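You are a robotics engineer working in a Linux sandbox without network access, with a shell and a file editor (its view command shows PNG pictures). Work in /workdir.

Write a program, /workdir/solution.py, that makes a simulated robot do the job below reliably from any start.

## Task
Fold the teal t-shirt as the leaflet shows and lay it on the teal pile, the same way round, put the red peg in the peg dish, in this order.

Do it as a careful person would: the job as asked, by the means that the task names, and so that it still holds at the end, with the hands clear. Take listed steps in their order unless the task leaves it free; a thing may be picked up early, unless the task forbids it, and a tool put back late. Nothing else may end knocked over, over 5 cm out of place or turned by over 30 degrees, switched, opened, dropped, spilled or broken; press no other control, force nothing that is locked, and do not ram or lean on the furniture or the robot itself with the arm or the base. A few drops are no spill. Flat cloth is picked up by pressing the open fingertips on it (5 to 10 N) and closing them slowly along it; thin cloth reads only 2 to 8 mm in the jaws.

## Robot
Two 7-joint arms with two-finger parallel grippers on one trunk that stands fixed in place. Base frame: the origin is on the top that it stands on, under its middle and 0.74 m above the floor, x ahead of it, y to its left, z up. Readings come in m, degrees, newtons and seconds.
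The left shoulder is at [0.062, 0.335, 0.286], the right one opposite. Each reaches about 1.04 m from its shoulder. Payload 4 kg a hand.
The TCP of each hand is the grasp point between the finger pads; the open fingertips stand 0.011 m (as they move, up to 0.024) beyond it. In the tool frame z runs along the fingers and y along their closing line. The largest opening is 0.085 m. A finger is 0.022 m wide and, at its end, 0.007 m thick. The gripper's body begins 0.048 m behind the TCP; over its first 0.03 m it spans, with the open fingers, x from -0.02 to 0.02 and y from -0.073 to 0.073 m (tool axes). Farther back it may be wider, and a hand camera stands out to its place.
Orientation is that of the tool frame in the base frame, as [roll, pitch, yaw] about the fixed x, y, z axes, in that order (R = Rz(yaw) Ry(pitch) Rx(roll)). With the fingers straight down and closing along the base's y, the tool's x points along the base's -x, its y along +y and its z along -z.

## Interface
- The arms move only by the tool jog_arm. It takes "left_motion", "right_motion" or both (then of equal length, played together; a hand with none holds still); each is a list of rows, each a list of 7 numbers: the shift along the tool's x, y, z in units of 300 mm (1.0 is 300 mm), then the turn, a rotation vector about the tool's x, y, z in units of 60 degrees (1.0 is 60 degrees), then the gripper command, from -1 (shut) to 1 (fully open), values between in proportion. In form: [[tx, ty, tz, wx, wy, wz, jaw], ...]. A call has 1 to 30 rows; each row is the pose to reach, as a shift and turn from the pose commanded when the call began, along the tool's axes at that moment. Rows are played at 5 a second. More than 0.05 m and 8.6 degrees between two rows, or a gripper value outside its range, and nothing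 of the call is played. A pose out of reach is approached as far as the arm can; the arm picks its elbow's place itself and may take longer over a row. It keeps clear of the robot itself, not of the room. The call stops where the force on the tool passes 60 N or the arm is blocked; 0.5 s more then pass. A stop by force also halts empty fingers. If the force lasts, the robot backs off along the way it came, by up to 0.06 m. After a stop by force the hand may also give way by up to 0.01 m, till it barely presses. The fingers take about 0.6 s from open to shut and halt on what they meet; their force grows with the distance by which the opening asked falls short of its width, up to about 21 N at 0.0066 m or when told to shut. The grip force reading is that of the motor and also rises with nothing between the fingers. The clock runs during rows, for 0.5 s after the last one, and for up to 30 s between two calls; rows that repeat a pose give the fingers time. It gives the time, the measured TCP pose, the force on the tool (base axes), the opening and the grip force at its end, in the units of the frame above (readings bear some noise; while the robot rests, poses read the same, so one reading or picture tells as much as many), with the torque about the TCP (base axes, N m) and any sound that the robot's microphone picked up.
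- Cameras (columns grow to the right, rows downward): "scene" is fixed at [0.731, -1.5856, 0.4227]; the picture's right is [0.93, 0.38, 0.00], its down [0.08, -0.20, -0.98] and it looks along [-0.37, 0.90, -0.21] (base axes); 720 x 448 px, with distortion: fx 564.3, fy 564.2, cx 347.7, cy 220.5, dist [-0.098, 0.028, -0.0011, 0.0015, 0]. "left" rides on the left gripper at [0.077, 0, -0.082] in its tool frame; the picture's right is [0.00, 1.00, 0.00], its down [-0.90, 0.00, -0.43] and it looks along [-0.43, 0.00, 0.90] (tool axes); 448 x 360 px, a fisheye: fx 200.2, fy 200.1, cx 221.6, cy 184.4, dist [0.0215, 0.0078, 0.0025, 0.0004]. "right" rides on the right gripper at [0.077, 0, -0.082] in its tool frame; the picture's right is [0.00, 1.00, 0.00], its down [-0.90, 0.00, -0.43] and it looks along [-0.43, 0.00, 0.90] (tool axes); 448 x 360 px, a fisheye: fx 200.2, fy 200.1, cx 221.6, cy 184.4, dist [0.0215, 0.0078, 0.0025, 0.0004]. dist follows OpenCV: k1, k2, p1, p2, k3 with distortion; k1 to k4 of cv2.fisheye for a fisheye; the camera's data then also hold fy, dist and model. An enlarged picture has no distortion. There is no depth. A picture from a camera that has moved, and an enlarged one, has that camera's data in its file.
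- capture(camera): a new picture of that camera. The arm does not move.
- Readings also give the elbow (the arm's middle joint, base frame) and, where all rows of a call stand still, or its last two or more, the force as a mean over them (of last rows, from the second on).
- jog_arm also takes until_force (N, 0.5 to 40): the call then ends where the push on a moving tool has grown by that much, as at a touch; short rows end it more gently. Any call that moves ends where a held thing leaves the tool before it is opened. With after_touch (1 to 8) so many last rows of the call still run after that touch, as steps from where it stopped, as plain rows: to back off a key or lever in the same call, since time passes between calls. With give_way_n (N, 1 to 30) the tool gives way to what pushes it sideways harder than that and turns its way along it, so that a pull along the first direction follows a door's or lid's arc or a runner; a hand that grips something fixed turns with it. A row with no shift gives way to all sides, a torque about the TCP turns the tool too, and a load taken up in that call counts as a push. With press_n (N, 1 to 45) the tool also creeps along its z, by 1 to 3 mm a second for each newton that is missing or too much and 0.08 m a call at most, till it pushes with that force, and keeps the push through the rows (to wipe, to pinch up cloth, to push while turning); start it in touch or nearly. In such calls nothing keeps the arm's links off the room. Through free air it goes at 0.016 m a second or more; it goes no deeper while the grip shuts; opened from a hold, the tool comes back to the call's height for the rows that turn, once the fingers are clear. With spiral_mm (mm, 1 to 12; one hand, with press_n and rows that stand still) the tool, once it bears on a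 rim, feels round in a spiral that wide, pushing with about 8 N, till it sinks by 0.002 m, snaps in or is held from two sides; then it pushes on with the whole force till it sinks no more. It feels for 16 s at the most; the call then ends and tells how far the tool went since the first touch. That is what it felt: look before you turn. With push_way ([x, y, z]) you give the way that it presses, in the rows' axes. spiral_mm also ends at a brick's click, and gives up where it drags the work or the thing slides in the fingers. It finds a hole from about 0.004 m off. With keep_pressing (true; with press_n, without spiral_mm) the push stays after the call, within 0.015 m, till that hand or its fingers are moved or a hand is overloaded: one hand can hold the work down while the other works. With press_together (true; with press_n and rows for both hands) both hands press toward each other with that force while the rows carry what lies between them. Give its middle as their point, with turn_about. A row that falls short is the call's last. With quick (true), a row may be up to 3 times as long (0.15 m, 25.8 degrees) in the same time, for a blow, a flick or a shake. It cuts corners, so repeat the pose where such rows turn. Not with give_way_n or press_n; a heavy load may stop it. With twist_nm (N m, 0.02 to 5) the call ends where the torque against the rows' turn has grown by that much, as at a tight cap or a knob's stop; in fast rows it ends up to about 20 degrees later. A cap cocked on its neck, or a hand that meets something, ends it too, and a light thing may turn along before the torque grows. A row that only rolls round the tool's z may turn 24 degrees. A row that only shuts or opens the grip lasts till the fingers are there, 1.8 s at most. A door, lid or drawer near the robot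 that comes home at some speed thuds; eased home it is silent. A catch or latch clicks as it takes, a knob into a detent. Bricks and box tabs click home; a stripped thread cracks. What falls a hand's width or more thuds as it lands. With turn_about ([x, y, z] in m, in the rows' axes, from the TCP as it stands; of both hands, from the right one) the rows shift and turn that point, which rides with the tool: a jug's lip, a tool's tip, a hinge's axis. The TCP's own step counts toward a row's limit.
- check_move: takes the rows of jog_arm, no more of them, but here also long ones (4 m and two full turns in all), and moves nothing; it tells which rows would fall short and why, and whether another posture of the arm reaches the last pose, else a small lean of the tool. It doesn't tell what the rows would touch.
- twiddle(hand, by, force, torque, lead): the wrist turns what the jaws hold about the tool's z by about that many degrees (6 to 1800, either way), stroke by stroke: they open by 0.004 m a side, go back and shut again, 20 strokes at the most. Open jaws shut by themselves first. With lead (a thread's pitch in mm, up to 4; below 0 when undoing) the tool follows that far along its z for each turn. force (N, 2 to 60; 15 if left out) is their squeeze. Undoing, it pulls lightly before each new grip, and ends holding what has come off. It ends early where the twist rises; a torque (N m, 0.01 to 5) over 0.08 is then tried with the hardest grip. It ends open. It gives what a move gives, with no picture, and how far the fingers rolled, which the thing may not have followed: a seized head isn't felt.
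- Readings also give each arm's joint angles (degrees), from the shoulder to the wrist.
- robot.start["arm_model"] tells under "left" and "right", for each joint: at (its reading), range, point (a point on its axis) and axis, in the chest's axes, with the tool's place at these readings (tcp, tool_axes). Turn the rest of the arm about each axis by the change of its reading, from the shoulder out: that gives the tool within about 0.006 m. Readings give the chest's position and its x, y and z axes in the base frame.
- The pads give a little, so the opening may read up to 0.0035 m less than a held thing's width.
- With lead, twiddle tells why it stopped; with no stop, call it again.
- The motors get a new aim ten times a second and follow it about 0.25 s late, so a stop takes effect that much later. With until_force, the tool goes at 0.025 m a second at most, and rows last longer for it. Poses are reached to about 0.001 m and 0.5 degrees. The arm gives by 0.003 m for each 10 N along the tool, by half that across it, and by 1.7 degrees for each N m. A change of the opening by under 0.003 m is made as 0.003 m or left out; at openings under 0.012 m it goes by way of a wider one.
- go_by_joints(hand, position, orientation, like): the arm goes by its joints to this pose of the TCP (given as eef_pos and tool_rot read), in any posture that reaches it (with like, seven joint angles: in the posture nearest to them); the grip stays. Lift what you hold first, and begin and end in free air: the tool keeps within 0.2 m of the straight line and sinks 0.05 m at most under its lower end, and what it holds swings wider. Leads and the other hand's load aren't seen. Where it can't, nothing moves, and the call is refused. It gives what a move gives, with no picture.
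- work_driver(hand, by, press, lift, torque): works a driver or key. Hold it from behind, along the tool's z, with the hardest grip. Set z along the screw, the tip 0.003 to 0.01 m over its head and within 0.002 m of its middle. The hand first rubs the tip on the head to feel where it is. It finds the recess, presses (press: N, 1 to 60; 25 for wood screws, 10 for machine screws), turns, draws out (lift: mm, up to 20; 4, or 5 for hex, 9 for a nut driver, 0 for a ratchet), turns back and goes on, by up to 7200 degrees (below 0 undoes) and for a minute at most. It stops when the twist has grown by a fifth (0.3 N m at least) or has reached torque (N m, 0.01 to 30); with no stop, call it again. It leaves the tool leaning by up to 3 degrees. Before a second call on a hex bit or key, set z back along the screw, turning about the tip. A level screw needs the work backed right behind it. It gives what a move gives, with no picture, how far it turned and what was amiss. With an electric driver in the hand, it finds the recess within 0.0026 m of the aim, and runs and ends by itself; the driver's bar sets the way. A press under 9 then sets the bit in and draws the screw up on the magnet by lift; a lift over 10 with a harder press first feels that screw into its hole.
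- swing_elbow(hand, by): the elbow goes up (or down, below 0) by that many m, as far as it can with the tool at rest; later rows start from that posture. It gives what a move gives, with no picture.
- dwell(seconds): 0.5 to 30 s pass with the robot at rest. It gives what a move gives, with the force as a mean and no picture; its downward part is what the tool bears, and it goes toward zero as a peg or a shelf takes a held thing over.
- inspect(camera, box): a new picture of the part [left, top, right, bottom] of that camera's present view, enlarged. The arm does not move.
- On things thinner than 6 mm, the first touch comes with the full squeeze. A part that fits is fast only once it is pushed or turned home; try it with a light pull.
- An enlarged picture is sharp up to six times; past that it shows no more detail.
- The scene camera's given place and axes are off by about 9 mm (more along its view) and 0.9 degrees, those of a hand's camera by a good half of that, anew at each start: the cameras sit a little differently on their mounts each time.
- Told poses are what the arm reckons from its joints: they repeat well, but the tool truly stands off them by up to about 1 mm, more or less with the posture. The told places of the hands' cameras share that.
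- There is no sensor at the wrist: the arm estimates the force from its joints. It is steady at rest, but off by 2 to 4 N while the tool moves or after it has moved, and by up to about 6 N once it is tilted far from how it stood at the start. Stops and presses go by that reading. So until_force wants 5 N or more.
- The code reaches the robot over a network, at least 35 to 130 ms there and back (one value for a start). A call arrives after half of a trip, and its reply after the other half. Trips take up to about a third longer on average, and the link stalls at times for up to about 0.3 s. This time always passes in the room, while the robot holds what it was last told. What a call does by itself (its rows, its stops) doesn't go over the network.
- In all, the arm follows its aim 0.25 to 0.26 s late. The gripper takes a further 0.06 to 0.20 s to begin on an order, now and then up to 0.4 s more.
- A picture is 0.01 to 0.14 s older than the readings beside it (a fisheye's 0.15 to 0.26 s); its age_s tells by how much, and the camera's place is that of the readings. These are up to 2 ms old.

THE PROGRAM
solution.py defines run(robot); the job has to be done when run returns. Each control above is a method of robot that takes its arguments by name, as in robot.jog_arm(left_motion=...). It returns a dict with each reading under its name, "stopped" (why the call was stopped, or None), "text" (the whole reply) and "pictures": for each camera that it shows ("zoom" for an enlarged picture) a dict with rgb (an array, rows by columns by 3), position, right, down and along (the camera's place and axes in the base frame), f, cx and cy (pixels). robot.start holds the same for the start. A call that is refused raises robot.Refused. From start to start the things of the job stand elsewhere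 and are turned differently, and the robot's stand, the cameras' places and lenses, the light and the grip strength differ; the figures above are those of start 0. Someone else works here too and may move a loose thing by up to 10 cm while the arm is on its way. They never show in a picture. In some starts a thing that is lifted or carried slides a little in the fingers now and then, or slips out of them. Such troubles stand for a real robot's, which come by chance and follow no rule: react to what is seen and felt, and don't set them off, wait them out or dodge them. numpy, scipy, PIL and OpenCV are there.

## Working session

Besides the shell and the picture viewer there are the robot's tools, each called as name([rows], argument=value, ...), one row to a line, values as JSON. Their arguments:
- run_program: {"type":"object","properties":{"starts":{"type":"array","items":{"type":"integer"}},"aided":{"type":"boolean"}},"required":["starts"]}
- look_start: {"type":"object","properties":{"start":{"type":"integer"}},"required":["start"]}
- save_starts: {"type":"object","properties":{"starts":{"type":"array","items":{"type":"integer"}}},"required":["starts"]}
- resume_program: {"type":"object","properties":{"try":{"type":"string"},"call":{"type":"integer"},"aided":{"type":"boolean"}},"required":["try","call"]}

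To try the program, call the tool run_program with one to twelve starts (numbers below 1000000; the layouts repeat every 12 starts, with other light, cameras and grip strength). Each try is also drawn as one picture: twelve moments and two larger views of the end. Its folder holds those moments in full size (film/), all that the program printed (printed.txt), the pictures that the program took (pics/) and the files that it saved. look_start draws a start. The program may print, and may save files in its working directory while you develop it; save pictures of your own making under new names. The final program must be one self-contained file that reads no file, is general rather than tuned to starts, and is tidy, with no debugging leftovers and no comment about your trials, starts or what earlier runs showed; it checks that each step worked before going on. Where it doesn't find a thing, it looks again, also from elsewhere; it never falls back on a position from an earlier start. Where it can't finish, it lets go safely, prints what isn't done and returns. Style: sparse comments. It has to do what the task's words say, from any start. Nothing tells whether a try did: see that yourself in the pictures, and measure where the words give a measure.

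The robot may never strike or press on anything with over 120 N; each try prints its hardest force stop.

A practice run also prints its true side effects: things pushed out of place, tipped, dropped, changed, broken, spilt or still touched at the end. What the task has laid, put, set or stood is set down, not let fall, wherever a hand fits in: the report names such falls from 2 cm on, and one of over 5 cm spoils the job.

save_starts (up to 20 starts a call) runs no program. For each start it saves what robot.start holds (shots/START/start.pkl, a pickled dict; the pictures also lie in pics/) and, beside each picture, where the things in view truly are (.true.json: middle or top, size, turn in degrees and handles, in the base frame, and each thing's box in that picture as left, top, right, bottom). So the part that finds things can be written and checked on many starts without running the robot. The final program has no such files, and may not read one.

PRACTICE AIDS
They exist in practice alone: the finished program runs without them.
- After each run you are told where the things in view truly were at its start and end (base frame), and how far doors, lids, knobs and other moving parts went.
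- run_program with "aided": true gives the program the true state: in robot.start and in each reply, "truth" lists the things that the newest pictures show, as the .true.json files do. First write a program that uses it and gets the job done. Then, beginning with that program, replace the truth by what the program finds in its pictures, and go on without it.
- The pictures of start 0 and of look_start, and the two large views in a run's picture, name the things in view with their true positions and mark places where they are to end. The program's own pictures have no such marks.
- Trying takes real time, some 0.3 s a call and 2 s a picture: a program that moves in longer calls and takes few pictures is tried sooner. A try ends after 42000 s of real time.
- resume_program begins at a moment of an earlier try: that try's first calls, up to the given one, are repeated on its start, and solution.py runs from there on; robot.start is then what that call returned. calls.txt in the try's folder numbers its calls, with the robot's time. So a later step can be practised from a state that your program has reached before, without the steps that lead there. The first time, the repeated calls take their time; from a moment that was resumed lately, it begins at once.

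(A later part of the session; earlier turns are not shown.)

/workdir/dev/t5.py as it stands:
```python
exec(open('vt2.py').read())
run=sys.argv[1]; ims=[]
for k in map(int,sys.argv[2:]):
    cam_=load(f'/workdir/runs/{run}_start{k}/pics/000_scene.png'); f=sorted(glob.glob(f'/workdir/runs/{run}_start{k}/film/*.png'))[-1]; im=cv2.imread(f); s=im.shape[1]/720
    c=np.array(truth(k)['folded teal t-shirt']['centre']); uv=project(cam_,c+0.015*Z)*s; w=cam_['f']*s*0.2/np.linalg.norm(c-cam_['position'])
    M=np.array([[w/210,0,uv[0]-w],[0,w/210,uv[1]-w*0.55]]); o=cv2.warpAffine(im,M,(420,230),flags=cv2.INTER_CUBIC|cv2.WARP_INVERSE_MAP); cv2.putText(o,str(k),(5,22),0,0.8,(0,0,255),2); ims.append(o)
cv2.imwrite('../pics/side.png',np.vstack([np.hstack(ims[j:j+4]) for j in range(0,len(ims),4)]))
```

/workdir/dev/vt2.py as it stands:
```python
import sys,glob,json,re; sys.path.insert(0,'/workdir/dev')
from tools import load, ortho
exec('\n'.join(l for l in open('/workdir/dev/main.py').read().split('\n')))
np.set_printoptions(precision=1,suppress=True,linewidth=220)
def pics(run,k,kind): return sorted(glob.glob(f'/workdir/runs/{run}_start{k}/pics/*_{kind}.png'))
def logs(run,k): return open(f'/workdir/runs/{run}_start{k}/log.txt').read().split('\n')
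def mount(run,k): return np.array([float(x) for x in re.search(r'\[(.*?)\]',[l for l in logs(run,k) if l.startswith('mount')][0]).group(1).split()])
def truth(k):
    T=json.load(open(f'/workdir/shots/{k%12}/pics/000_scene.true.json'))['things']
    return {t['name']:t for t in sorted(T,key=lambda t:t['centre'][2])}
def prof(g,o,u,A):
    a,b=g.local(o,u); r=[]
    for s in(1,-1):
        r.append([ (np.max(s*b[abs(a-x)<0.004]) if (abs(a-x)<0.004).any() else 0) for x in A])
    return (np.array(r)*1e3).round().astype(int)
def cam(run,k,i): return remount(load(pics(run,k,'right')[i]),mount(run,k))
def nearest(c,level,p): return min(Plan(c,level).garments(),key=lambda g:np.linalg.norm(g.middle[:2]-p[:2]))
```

run_program(starts=[55,60,61,62,63,64,65,66,67,68,69,70])

```text
start 55: the program ran to its end; ended at 145 s after 73 calls; force stops 0; side effects: none; picture: runs/018_start55/film.png
truly, at the start (base frame, m): teal t-shirt middle [0.345, -0.269, 0.002], its own corners (two of the hem, then the upper outer ends) [[0.574, -0.439, 0.002], [0.579, -0.106, 0.002], [0.234, -0.015, 0.003], [0.226, -0.519, 0.003]], the middle of its top edge [0.142, -0.266, 0.002], 100% lying open; red peg middle [0.047, 0.095, 0.008], turned 101.0 degrees; peg dish middle [0.22, 0.175, 0.018], turned 90.0 degrees; folded teal t-shirt middle [0.446, 0.162, 0.031], turned 98.0 degrees; folded teal t-shirt middle [0.435, 0.153, 0.01], turned 95.0 degrees
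truly, at the end (base frame, m): teal t-shirt middle [0.455, 0.162, 0.054], its own corners (two of the hem, then the upper outer ends) [[0.357, 0.106, 0.046], [0.348, 0.171, 0.051], [0.413, 0.156, 0.049], [0.414, 0.209, 0.056]], the middle of its top edge [0.346, 0.145, 0.049], 27% lying open; red peg middle [0.221, 0.171, 0.013], turned 1.0 degrees; peg dish middle [0.22, 0.175, 0.018], turned 90.0 degrees; folded teal t-shirt middle [0.446, 0.162, 0.031], turned 98.0 degrees; folded teal t-shirt middle [0.435, 0.153, 0.01], turned 95.0 degrees

start 60: the program ran to its end; ended at 142 s after 73 calls; force stops 0; side effects: none; picture: runs/018_start60/film.png
truly, at the start (base frame, m): teal t-shirt middle [0.366, -0.292, 0.002], its own corners (two of the hem, then the upper outer ends) [[0.581, -0.48, 0.002], [0.612, -0.149, -0.001], [0.275, -0.03, 0.003], [0.228, -0.533, 0.003]], the middle of its top edge [0.164, -0.273, 0.002], 100% lying open; red peg middle [0.178, 0.017, 0.008], turned 166.0 degrees; peg dish middle [0.071, 0.179, 0.018], turned 102.0 degrees; washing basket middle [0.39, -0.71, 0.03], turned 90.0 degrees; folded teal t-shirt middle [0.396, 0.166, 0.031], turned 101.0 degrees; folded teal t-shirt middle [0.385, 0.154, 0.01], turned 99.0 degrees
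truly, at the end (base frame, m): teal t-shirt middle [0.403, 0.168, 0.054], its own corners (two of the hem, then the upper outer ends) [[0.307, 0.129, 0.048], [0.294, 0.172, 0.047], [0.358, 0.162, 0.052], [0.367, 0.209, 0.055]], the middle of its top edge [0.299, 0.139, 0.047], 27% lying open; red peg middle [0.076, 0.178, 0.013], turned -179.0 degrees; peg dish middle [0.071, 0.179, 0.018], turned 102.0 degrees; folded teal t-shirt middle [0.396, 0.166, 0.031], turned 101.0 degrees; folded teal t-shirt middle [0.385, 0.154, 0.01], turned 99.0 degrees

start 61: the program ran to its end; ended at 138 s after 73 calls; force stops 0; side effects: none; picture: runs/018_start61/film.png
truly, at the start (base frame, m): teal t-shirt middle [0.36, -0.309, 0.002], its own corners (two of the hem, then the upper outer ends) [[0.593, -0.473, 0.002], [0.59, -0.14, 0.002], [0.243, -0.058, 0.003], [0.248, -0.563, 0.003]], the middle of its top edge [0.157, -0.311, 0.002], 100% lying open; red peg middle [0.248, 0.06, 0.008], turned 9.0 degrees; peg dish middle [0.181, 0.198, 0.018], turned -110.0 degrees; folded teal t-shirt middle [0.459, 0.154, 0.031], turned 90.0 degrees; folded teal t-shirt middle [0.449, 0.151, 0.01], turned 87.0 degrees; washing basket middle [0.39, -0.71, 0.03], turned 90.0 degrees
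truly, at the end (base frame, m): teal t-shirt middle [0.466, 0.152, 0.054], its own corners (two of the hem, then the upper outer ends) [[0.363, 0.13, 0.046], [0.36, 0.17, 0.05], [0.424, 0.154, 0.047], [0.428, 0.21, 0.056]], the middle of its top edge [0.357, 0.139, 0.048], 27% lying open; red peg middle [0.181, 0.197, 0.013], turned -2.0 degrees; peg dish middle [0.181, 0.198, 0.018], turned -110.0 degrees; folded teal t-shirt middle [0.459, 0.154, 0.031], turned 90.0 degrees; folded teal t-shirt middle [0.449, 0.151, 0.01], turned 87.0 degrees

start 62: the program ran to its end; ended at 140 s after 73 calls; force stops 0; side effects: none; picture: runs/018_start62/film.png
truly, at the start (base frame, m): teal t-shirt middle [0.35, -0.302, 0.002], its own corners (two of the hem, then the upper outer ends) [[0.584, -0.465, 0.002], [0.578, -0.132, 0.002], [0.231, -0.052, 0.003], [0.239, -0.556, 0.003]], the middle of its top edge [0.147, -0.306, 0.002], 100% lying open; red peg middle [0.135, -0.026, 0.008], turned -19.0 degrees; peg dish middle [0.163, 0.155, 0.018], turned 121.0 degrees; folded teal t-shirt middle [0.42, 0.159, 0.031], turned 116.0 degrees; folded teal t-shirt middle [0.413, 0.154, 0.01], turned 113.0 degrees; washing basket middle [0.39, -0.71, 0.03], turned 90.0 degrees
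truly, at the end (base frame, m): teal t-shirt middle [0.43, 0.165, 0.054], its own corners (two of the hem, then the upper outer ends) [[0.357, 0.082, 0.047], [0.35, 0.142, 0.052], [0.385, 0.145, 0.048], [0.372, 0.196, 0.06]], the middle of its top edge [0.338, 0.108, 0.044], 27% lying open; red peg middle [0.164, 0.156, 0.013], turned -1.0 degrees; peg dish middle [0.163, 0.155, 0.018], turned 121.0 degrees; folded teal t-shirt middle [0.42, 0.159, 0.031], turned 116.0 degrees; folded teal t-shirt middle [0.413, 0.154, 0.01], turned 113.0 degrees

start 63: the program ran to its end; ended at 132 s after 73 calls; force stops 0; side effects: none; picture: runs/018_start63/film.png
truly, at the start (base frame, m): teal t-shirt middle [0.358, -0.275, 0.002], its own corners (two of the hem, then the upper outer ends) [[0.583, -0.45, 0.002], [0.595, -0.117, 0.002], [0.253, -0.019, 0.002], [0.234, -0.523, 0.003]], the middle of its top edge [0.155, -0.267, 0.002], 100% lying open; red peg middle [0.165, 0.018, 0.008], turned 167.0 degrees; peg dish middle [0.098, 0.151, 0.018], turned 89.0 degrees; folded teal t-shirt middle [0.429, 0.189, 0.031], turned 95.0 degrees; folded teal t-shirt middle [0.417, 0.182, 0.01], turned 92.0 degrees; washing basket middle [0.39, -0.71, 0.03], turned 90.0 degrees
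truly, at the end (base frame, m): teal t-shirt middle [0.437, 0.188, 0.054], its own corners (two of the hem, then the upper outer ends) [[0.34, 0.149, 0.049], [0.335, 0.194, 0.051], [0.4, 0.18, 0.05], [0.397, 0.24, 0.055]], the middle of its top edge [0.329, 0.172, 0.043], 27% lying open; red peg middle [0.1, 0.147, 0.013], turned -179.0 degrees; peg dish middle [0.098, 0.151, 0.018], turned 89.0 degrees; folded teal t-shirt middle [0.429, 0.189, 0.031], turned 95.0 degrees; folded teal t-shirt middle [0.417, 0.182, 0.01], turned 92.0 degrees

start 64: the program ran to its end; ended at 142 s after 73 calls; force stops 0; side effects: none; picture: runs/018_start64/film.png
truly, at the start (base frame, m): teal t-shirt middle [0.345, -0.292, 0.002], its own corners (two of the hem, then the upper outer ends) [[0.574, -0.461, 0.002], [0.578, -0.128, 0.002], [0.233, -0.038, 0.003], [0.227, -0.543, 0.003]], the middle of its top edge [0.142, -0.289, 0.002], 100% lying open; red peg middle [0.086, -0.051, 0.008], turned -90.0 degrees; peg dish middle [0.068, 0.19, 0.018], turned 79.0 degrees; folded teal t-shirt middle [0.387, 0.129, 0.031], turned 68.0 degrees; folded teal t-shirt middle [0.378, 0.125, 0.01], turned 66.0 degrees; washing basket middle [0.39, -0.71, 0.03], turned 90.0 degrees
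truly, at the end (base frame, m): teal t-shirt middle [0.393, 0.124, 0.055], its own corners (two of the hem, then the upper outer ends) [[0.281, 0.13, 0.048], [0.304, 0.176, 0.057], [0.347, 0.146, 0.052], [0.381, 0.181, 0.056]], the middle of its top edge [0.288, 0.158, 0.05], 26% lying open; red peg middle [0.074, 0.189, 0.013], turned 0.0 degrees; peg dish middle [0.068, 0.19, 0.018], turned 79.0 degrees; folded teal t-shirt middle [0.387, 0.129, 0.031], turned 68.0 degrees; folded teal t-shirt middle [0.378, 0.125, 0.01], turned 66.0 degrees

start 65: the program ran to its end; ended at 138 s after 73 calls; force stops 0; side effects: none; picture: runs/018_start65/film.png
truly, at the start (base frame, m): teal t-shirt middle [0.352, -0.29, 0.002], its own corners (two of the hem, then the upper outer ends) [[0.571, -0.472, 0.002], [0.594, -0.139, 0.002], [0.255, -0.03, 0.003], [0.22, -0.534, 0.003]], the middle of its top edge [0.149, -0.276, 0.002], 100% lying open; red peg middle [0.313, 0.0, 0.008], turned -156.0 degrees; peg dish middle [0.103, 0.147, 0.018], turned 175.0 degrees; folded teal t-shirt middle [0.413, 0.186, 0.031], turned 90.0 degrees; folded teal t-shirt middle [0.403, 0.183, 0.01], turned 88.0 degrees
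truly, at the end (base frame, m): teal t-shirt middle [0.421, 0.189, 0.053], its own corners (two of the hem, then the upper outer ends) [[0.313, 0.155, 0.05], [0.316, 0.219, 0.051], [0.373, 0.194, 0.046], [0.387, 0.238, 0.055]], the middle of its top edge [0.312, 0.192, 0.049], 27% lying open; red peg middle [0.103, 0.142, 0.013], turned -179.0 degrees; peg dish middle [0.103, 0.147, 0.018], turned 175.0 degrees; folded teal t-shirt middle [0.413, 0.186, 0.031], turned 90.0 degrees; folded teal t-shirt middle [0.403, 0.183, 0.01], turned 88.0 degrees

start 66: the program ran to its end; ended at 143 s after 73 calls; force stops 0; side effects: none; picture: runs/018_start66/film.png
truly, at the start (base frame, m): teal t-shirt middle [0.35, -0.308, 0.002], its own corners (two of the hem, then the upper outer ends) [[0.585, -0.47, 0.002], [0.578, -0.137, 0.002], [0.23, -0.058, 0.003], [0.24, -0.563, 0.003]], the middle of its top edge [0.147, -0.312, 0.002], 100% lying open; red peg middle [0.225, 0.048, 0.008], turned 59.0 degrees; peg dish middle [0.2, 0.234, 0.018], turned -22.0 degrees; folded teal t-shirt middle [0.445, 0.158, 0.031], turned 93.0 degrees; folded teal t-shirt middle [0.433, 0.152, 0.01], turned 91.0 degrees
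truly, at the end (base frame, m): teal t-shirt middle [0.451, 0.159, 0.055], its own corners (two of the hem, then the upper outer ends) [[0.348, 0.12, 0.047], [0.364, 0.172, 0.052], [0.406, 0.158, 0.055], [0.418, 0.216, 0.056]], the middle of its top edge [0.343, 0.145, 0.043], 26% lying open; red peg middle [0.198, 0.234, 0.013], turned 0.0 degrees; peg dish middle [0.2, 0.234, 0.018], turned -22.0 degrees; folded teal t-shirt middle [0.445, 0.158, 0.031], turned 93.0 degrees; folded teal t-shirt middle [0.433, 0.152, 0.01], turned 91.0 degrees

start 67: the program ran to its end; ended at 143 s after 73 calls; force stops 0; side effects: none; picture: runs/018_start67/film.png
truly, at the start (base frame, m): teal t-shirt middle [0.345, -0.269, 0.002], its own corners (two of the hem, then the upper outer ends) [[0.574, -0.439, 0.002], [0.579, -0.106, 0.002], [0.234, -0.015, 0.003], [0.226, -0.519, 0.003]], the middle of its top edge [0.142, -0.266, 0.002], 100% lying open; red peg middle [0.047, 0.095, 0.008], turned 101.0 degrees; peg dish middle [0.22, 0.175, 0.018], turned 90.0 degrees; folded teal t-shirt middle [0.446, 0.162, 0.031], turned 98.0 degrees; folded teal t-shirt middle [0.435, 0.153, 0.01], turned 95.0 degrees
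truly, at the end (base frame, m): teal t-shirt middle [0.457, 0.162, 0.055], its own corners (two of the hem, then the upper outer ends) [[0.363, 0.133, 0.046], [0.348, 0.164, 0.049], [0.415, 0.154, 0.06], [0.411, 0.206, 0.055]], the middle of its top edge [0.353, 0.138, 0.045], 26% lying open; red peg middle [0.217, 0.173, 0.013], turned -15.0 degrees; peg dish middle [0.22, 0.175, 0.018], turned 90.0 degrees; folded teal t-shirt middle [0.446, 0.162, 0.031], turned 98.0 degrees; folded teal t-shirt middle [0.435, 0.153, 0.01], turned 95.0 degrees

start 68: the program ran to its end; ended at 142 s after 73 calls; force stops 0; side effects: none; picture: runs/018_start68/film.png
truly, at the start (base frame, m): teal t-shirt middle [0.344, -0.289, 0.002], its own corners (two of the hem, then the upper outer ends) [[0.576, -0.455, 0.002], [0.575, -0.122, 0.002], [0.229, -0.037, 0.003], [0.229, -0.542, 0.003]], the middle of its top edge [0.141, -0.289, 0.002], 100% lying open; red peg middle [0.152, 0.009, 0.008], turned -81.0 degrees; peg dish middle [0.055, 0.164, 0.018], turned 47.0 degrees; washing basket middle [0.39, -0.71, 0.03], turned 90.0 degrees; folded teal t-shirt middle [0.421, 0.088, 0.031], turned 76.0 degrees; folded teal t-shirt middle [0.412, 0.088, 0.01], turned 73.0 degrees
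truly, at the end (base frame, m): teal t-shirt middle [0.429, 0.085, 0.054], its own corners (two of the hem, then the upper outer ends) [[0.311, 0.045, 0.05], [0.33, 0.131, 0.05], [0.385, 0.087, 0.046], [0.416, 0.141, 0.055]], the middle of its top edge [0.324, 0.115, 0.045], 28% lying open; red peg middle [0.056, 0.162, 0.013], turned -1.0 degrees; peg dish middle [0.055, 0.164, 0.018], turned 47.0 degrees; folded teal t-shirt middle [0.421, 0.088, 0.031], turned 76.0 degrees; folded teal t-shirt middle [0.412, 0.088, 0.01], turned 73.0 degrees

start 69: the program ran to its end; ended at 136 s after 73 calls; force stops 0; side effects: none; picture: runs/018_start69/film.png
truly, at the start (base frame, m): teal t-shirt middle [0.344, -0.261, 0.002], its own corners (two of the hem, then the upper outer ends) [[0.571, -0.433, 0.002], [0.579, -0.1, 0.002], [0.235, -0.006, 0.003], [0.223, -0.51, 0.003]], the middle of its top edge [0.141, -0.256, 0.002], 100% lying open; red peg middle [0.307, -0.002, 0.008], turned 155.0 degrees; peg dish middle [0.086, 0.128, 0.018], turned -4.0 degrees; folded teal t-shirt middle [0.44, 0.178, 0.031], turned 84.0 degrees; folded teal t-shirt middle [0.43, 0.181, 0.01], turned 81.0 degrees; washing basket middle [0.39, -0.71, 0.03], turned 90.0 degrees
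truly, at the end (base frame, m): teal t-shirt middle [0.45, 0.181, 0.053], its own corners (two of the hem, then the upper outer ends) [[0.344, 0.162, 0.047], [0.347, 0.232, 0.047], [0.41, 0.18, 0.061], [0.405, 0.226, 0.056]], the middle of its top edge [0.342, 0.194, 0.048], 28% lying open; red peg middle [0.084, 0.128, 0.013], turned -178.0 degrees; peg dish middle [0.086, 0.128, 0.018], turned -4.0 degrees; folded teal t-shirt middle [0.44, 0.178, 0.031], turned 84.0 degrees; folded teal t-shirt middle [0.43, 0.181, 0.01], turned 81.0 degrees

start 70: the program ran to its end; ended at 140 s after 73 calls; force stops 0; side effects: none; picture: runs/018_start70/film.png
truly, at the start (base frame, m): teal t-shirt middle [0.35, -0.287, 0.002], its own corners (two of the hem, then the upper outer ends) [[0.58, -0.456, 0.002], [0.583, -0.123, 0.002], [0.237, -0.034, 0.003], [0.233, -0.538, 0.003]], the middle of its top edge [0.147, -0.285, 0.002], 100% lying open; red peg middle [0.097, -0.041, 0.008], turned 148.0 degrees; peg dish middle [0.17, 0.187, 0.018], turned -64.0 degrees; folded teal t-shirt middle [0.423, 0.194, 0.031], turned 77.0 degrees; folded teal t-shirt middle [0.414, 0.195, 0.01], turned 74.0 degrees; washing basket middle [0.39, -0.71, 0.03], turned 90.0 degrees
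truly, at the end (base frame, m): teal t-shirt middle [0.432, 0.192, 0.054], its own corners (two of the hem, then the upper outer ends) [[0.324, 0.173, 0.048], [0.333, 0.24, 0.053], [0.395, 0.175, 0.048], [0.401, 0.251, 0.055]], the middle of its top edge [0.327, 0.224, 0.047], 28% lying open; red peg middle [0.168, 0.185, 0.013], turned -149.0 degrees; peg dish middle [0.17, 0.187, 0.018], turned -64.0 degrees; folded teal t-shirt middle [0.423, 0.194, 0.031], turned 77.0 degrees; folded teal t-shirt middle [0.414, 0.195, 0.01], turned 74.0 degrees
```

```bash
cd /workdir/dev; cat ../runs/018_start*/printed.txt; python3 t4.py 018 55 $(seq 60 70); python3 t5.py 018 55 $(seq 60 70)
```

```text
55 L 86 95 R 86 99 W 172 194 ends -109 114 len 223 | pile L 92 R 92 ends -107 112 | turn 0.4
60 L 83 92 R 85 96 W 169 187 ends -113 113 len 225 | pile L 90 R 92 ends -107 111 | turn 0.7
61 L 84 90 R 85 95 W 175 179 ends -119 110 len 229 | pile L 91 R 90 ends -107 111 | turn 3.2
62 L 81 92 R 87 98 W 177 187 ends -108 115 len 222 | pile L 92 R 92 ends -108 111 | turn 2.5
63 L 86 90 R 86 97 W 172 187 ends -113 112 len 225 | pile L 92 R 92 ends -108 112 | turn 1.5
64 L 80 85 R 79 98 W 161 183 ends -117 112 len 229 | pile L 91 R 92 ends -110 111 | turn 2.3
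65 L 81 97 R 85 93 W 167 190 ends -111 111 len 222 | pile L 89 R 92 ends -105 112 | turn -0.9
66 L 87 90 R 83 89 W 170 176 ends -113 109 len 222 | pile L 91 R 92 ends -108 111 | turn 1.6
67 L 84 90 R 89 100 W 178 187 ends -112 116 len 228 | pile L 92 R 91 ends -106 112 | turn 2.0
68 L 86 96 R 87 103 W 175 199 ends -115 113 len 228 | pile L 91 R 93 ends -110 112 | turn 1.4
69 L 85 105 R 86 99 W 171 204 ends -109 117 len 226 | pile L 90 R 92 ends -107 113 | turn -0.3
70 L 84 98 R 84 96 W 168 194 ends -112 113 len 225 | pile L 90 R 92 ends -108 111 | turn 0.1
```

View /workdir/pics/top.png

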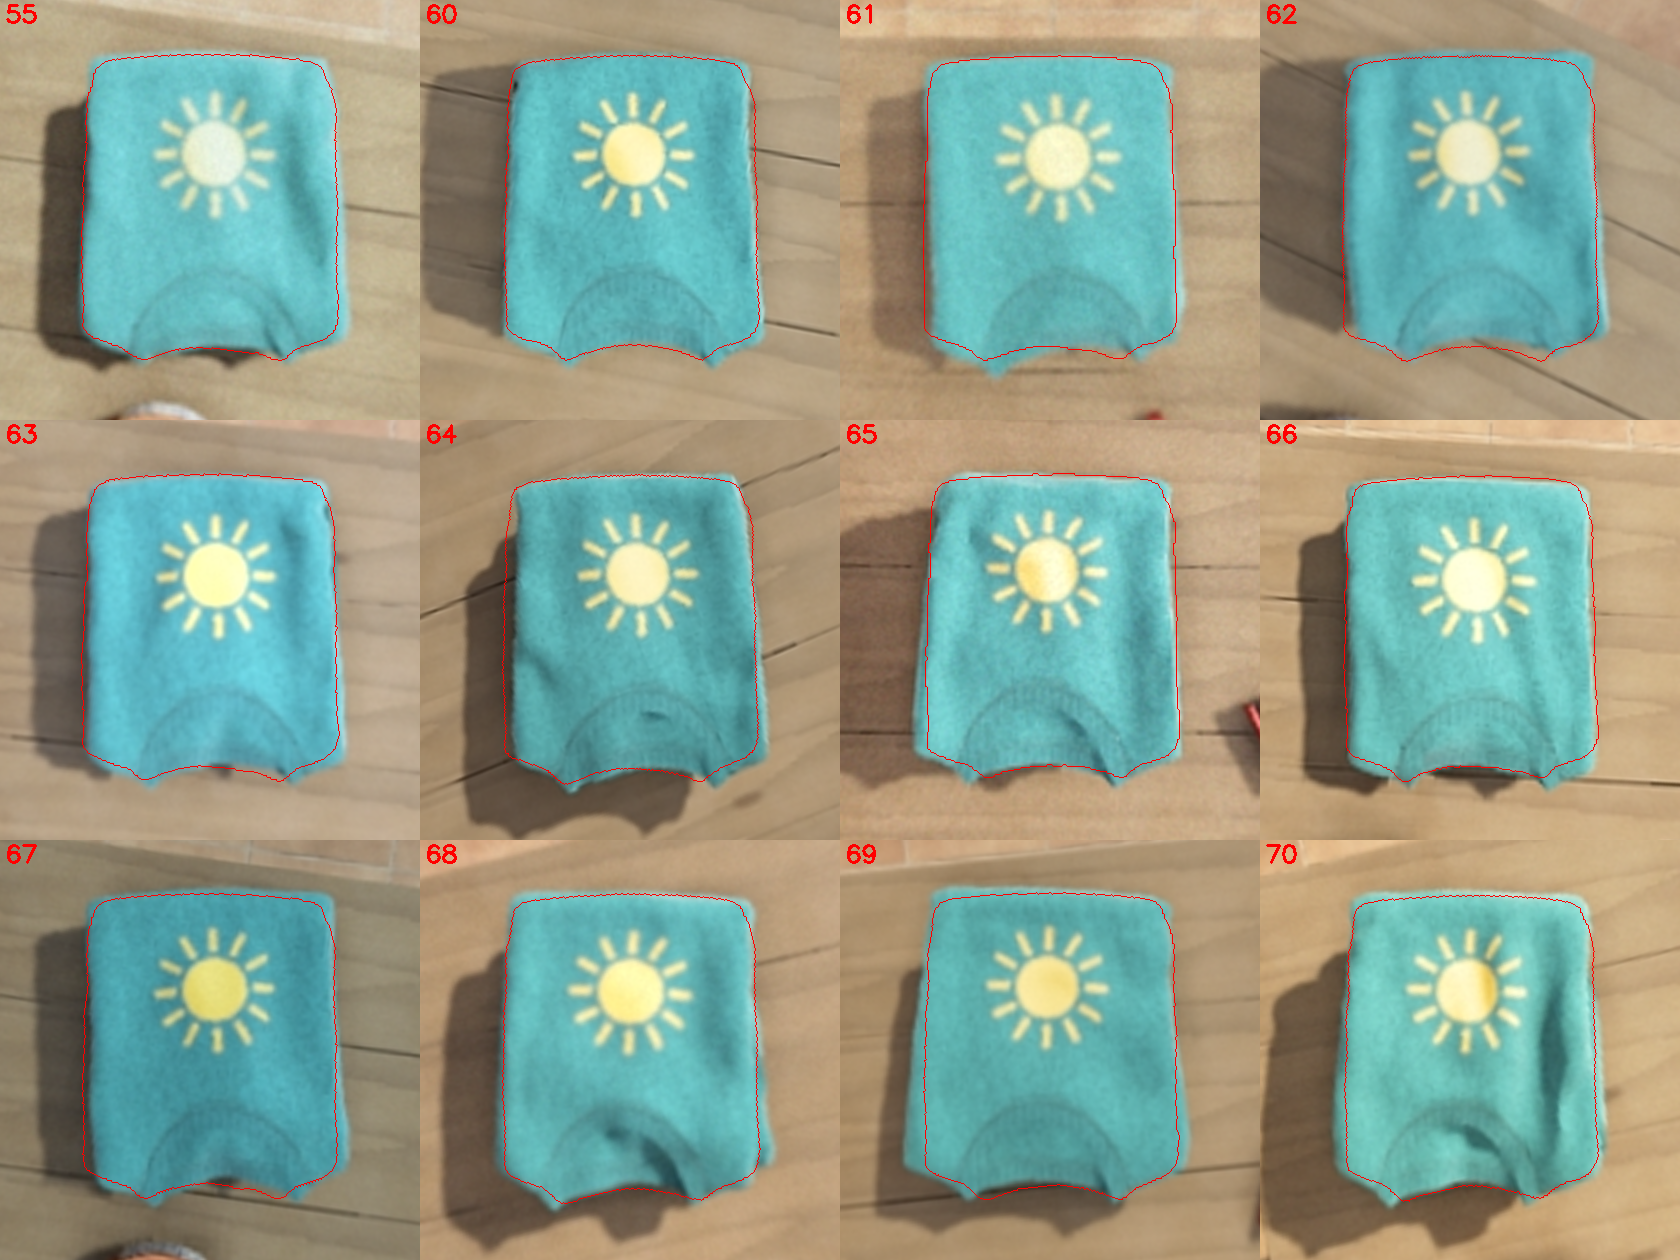

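View /workdir/pics/side.png

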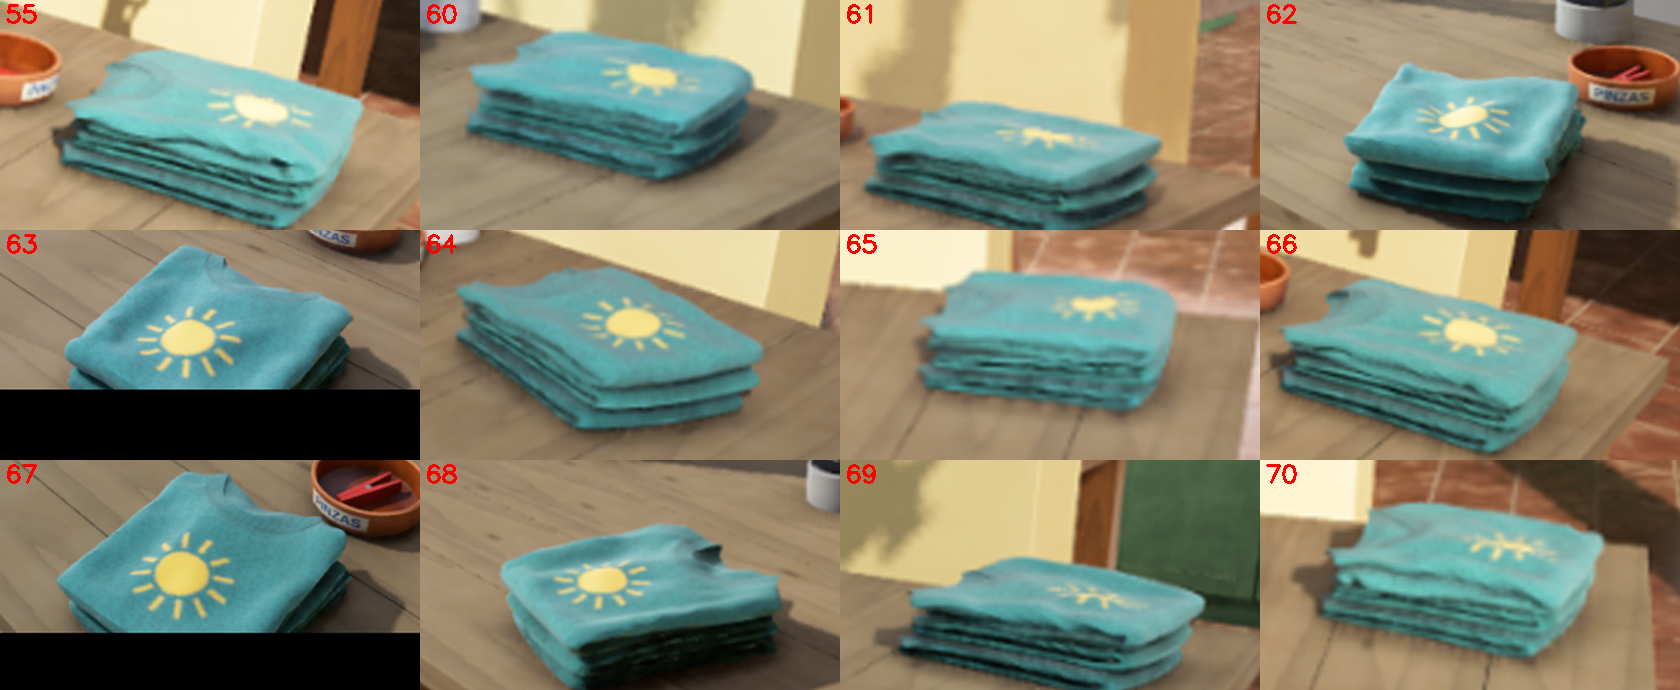

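```bash
cd /workdir; cmp solution.py runs/018_start70/solution.py && echo "identical to the version that ran"; grep -nE 'open\(|log\(|truth|#X|pickle|json|imwrite' solution.py; grep -n 'print(' solution.py; grep -n '#' solution.py; diff dev/final_c.py solution.py
```

```text
identical to the version that ran
210:    def shape_by_print(self, along):
469:            shape = shirt.shape_by_print(shape.along)
704:            print(f"Not done neatly: the t-shirt stands out {overhang * 1000:.0f} mm over the pile.")
708:        print(f"Not done: {undone} ({trouble}).")
28:# Balls (centre, radius) round the hand, in tool axes, and round the robot's own mast and pedestals.
35:# A plan's cell and extent, and the heights at which the things' outlines lie.
43:# Sides are numbered +1 (the robot's left) and -1; creases are measured from the shirt's centre line.
128a129,132
> def lies_as(peg, seen):
>     return seen is not None and np.linalg.norm(seen.middle - peg.middle) < 0.012 and abs(seen.along @ peg.along) > 0.97
> 
> 
225,226c229,231
<         self.teal = (np.minimum(g, b) - r) / (g + r + 20)
<         self.red = (r - g) / (r + g + 20) > 0.19
---
>         teal = (np.minimum(g, b) - r) / (g + r + 20)
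>         cold_cast = max(0, np.percentile(teal, 97) - 0.3)
>         self.teal = teal - cold_cast
227a233,238
>         self.redness = (self.crimson + r - g) / (r + g + b + 20)
>         self.warm = r > b + 5
> 
>     def red(self):
>         """What is redder than the wooden top, so that a sheen or a colour cast hides nothing."""
>         return self.redness > np.median(self.redness[self.warm]) + 0.14
264c275
<         blobs = self.blobs(ndimage.binary_closing(self.red, iterations=2), 0.0005)
---
>         blobs = self.blobs(ndimage.binary_closing(self.red(), iterations=2), 0.0005)
287c298
<         return (ridge & (np.linalg.norm(self.points - dish, axis=-1) < 0.042)).sum() * CELL ** 2 > 0.0004
---
>         return (ridge & (np.linalg.norm(self.points - dish, axis=-1) < 0.042)).sum() * CELL ** 2 > 0.0007
291c302
<         rel = self.points[ndimage.binary_opening(self.red)] - origin
---
>         rel = self.points[ndimage.binary_opening(self.red())] - origin
628c639
<     def pick_peg(self, peg, dish):
---
>     def pick_peg(self, peg, dish, seen_twice):
634c645
<         if seen and np.linalg.norm(seen.middle - peg.middle) < 0.012 and abs(seen.along @ peg.along) > 0.97:
---
>         if seen_twice or lies_as(peg, seen):
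665c676
<         arms, around = self.arms, np.array([0.24, 0.07, 0])
---
>         arms, around, peg = self.arms, np.array([0.24, 0.07, 0]), None
668c679
<             peg = self.search(around, 0.38, lambda cam: Plan(cam, PEG_LEVEL).peg(dish))
---
>             before, peg = peg, self.search(around, 0.38, lambda cam: Plan(cam, PEG_LEVEL).peg(dish))
670c681
<                 grip = self.pick_peg(peg, dish)
---
>                 grip = self.pick_peg(peg, dish, lies_as(peg, before))
```

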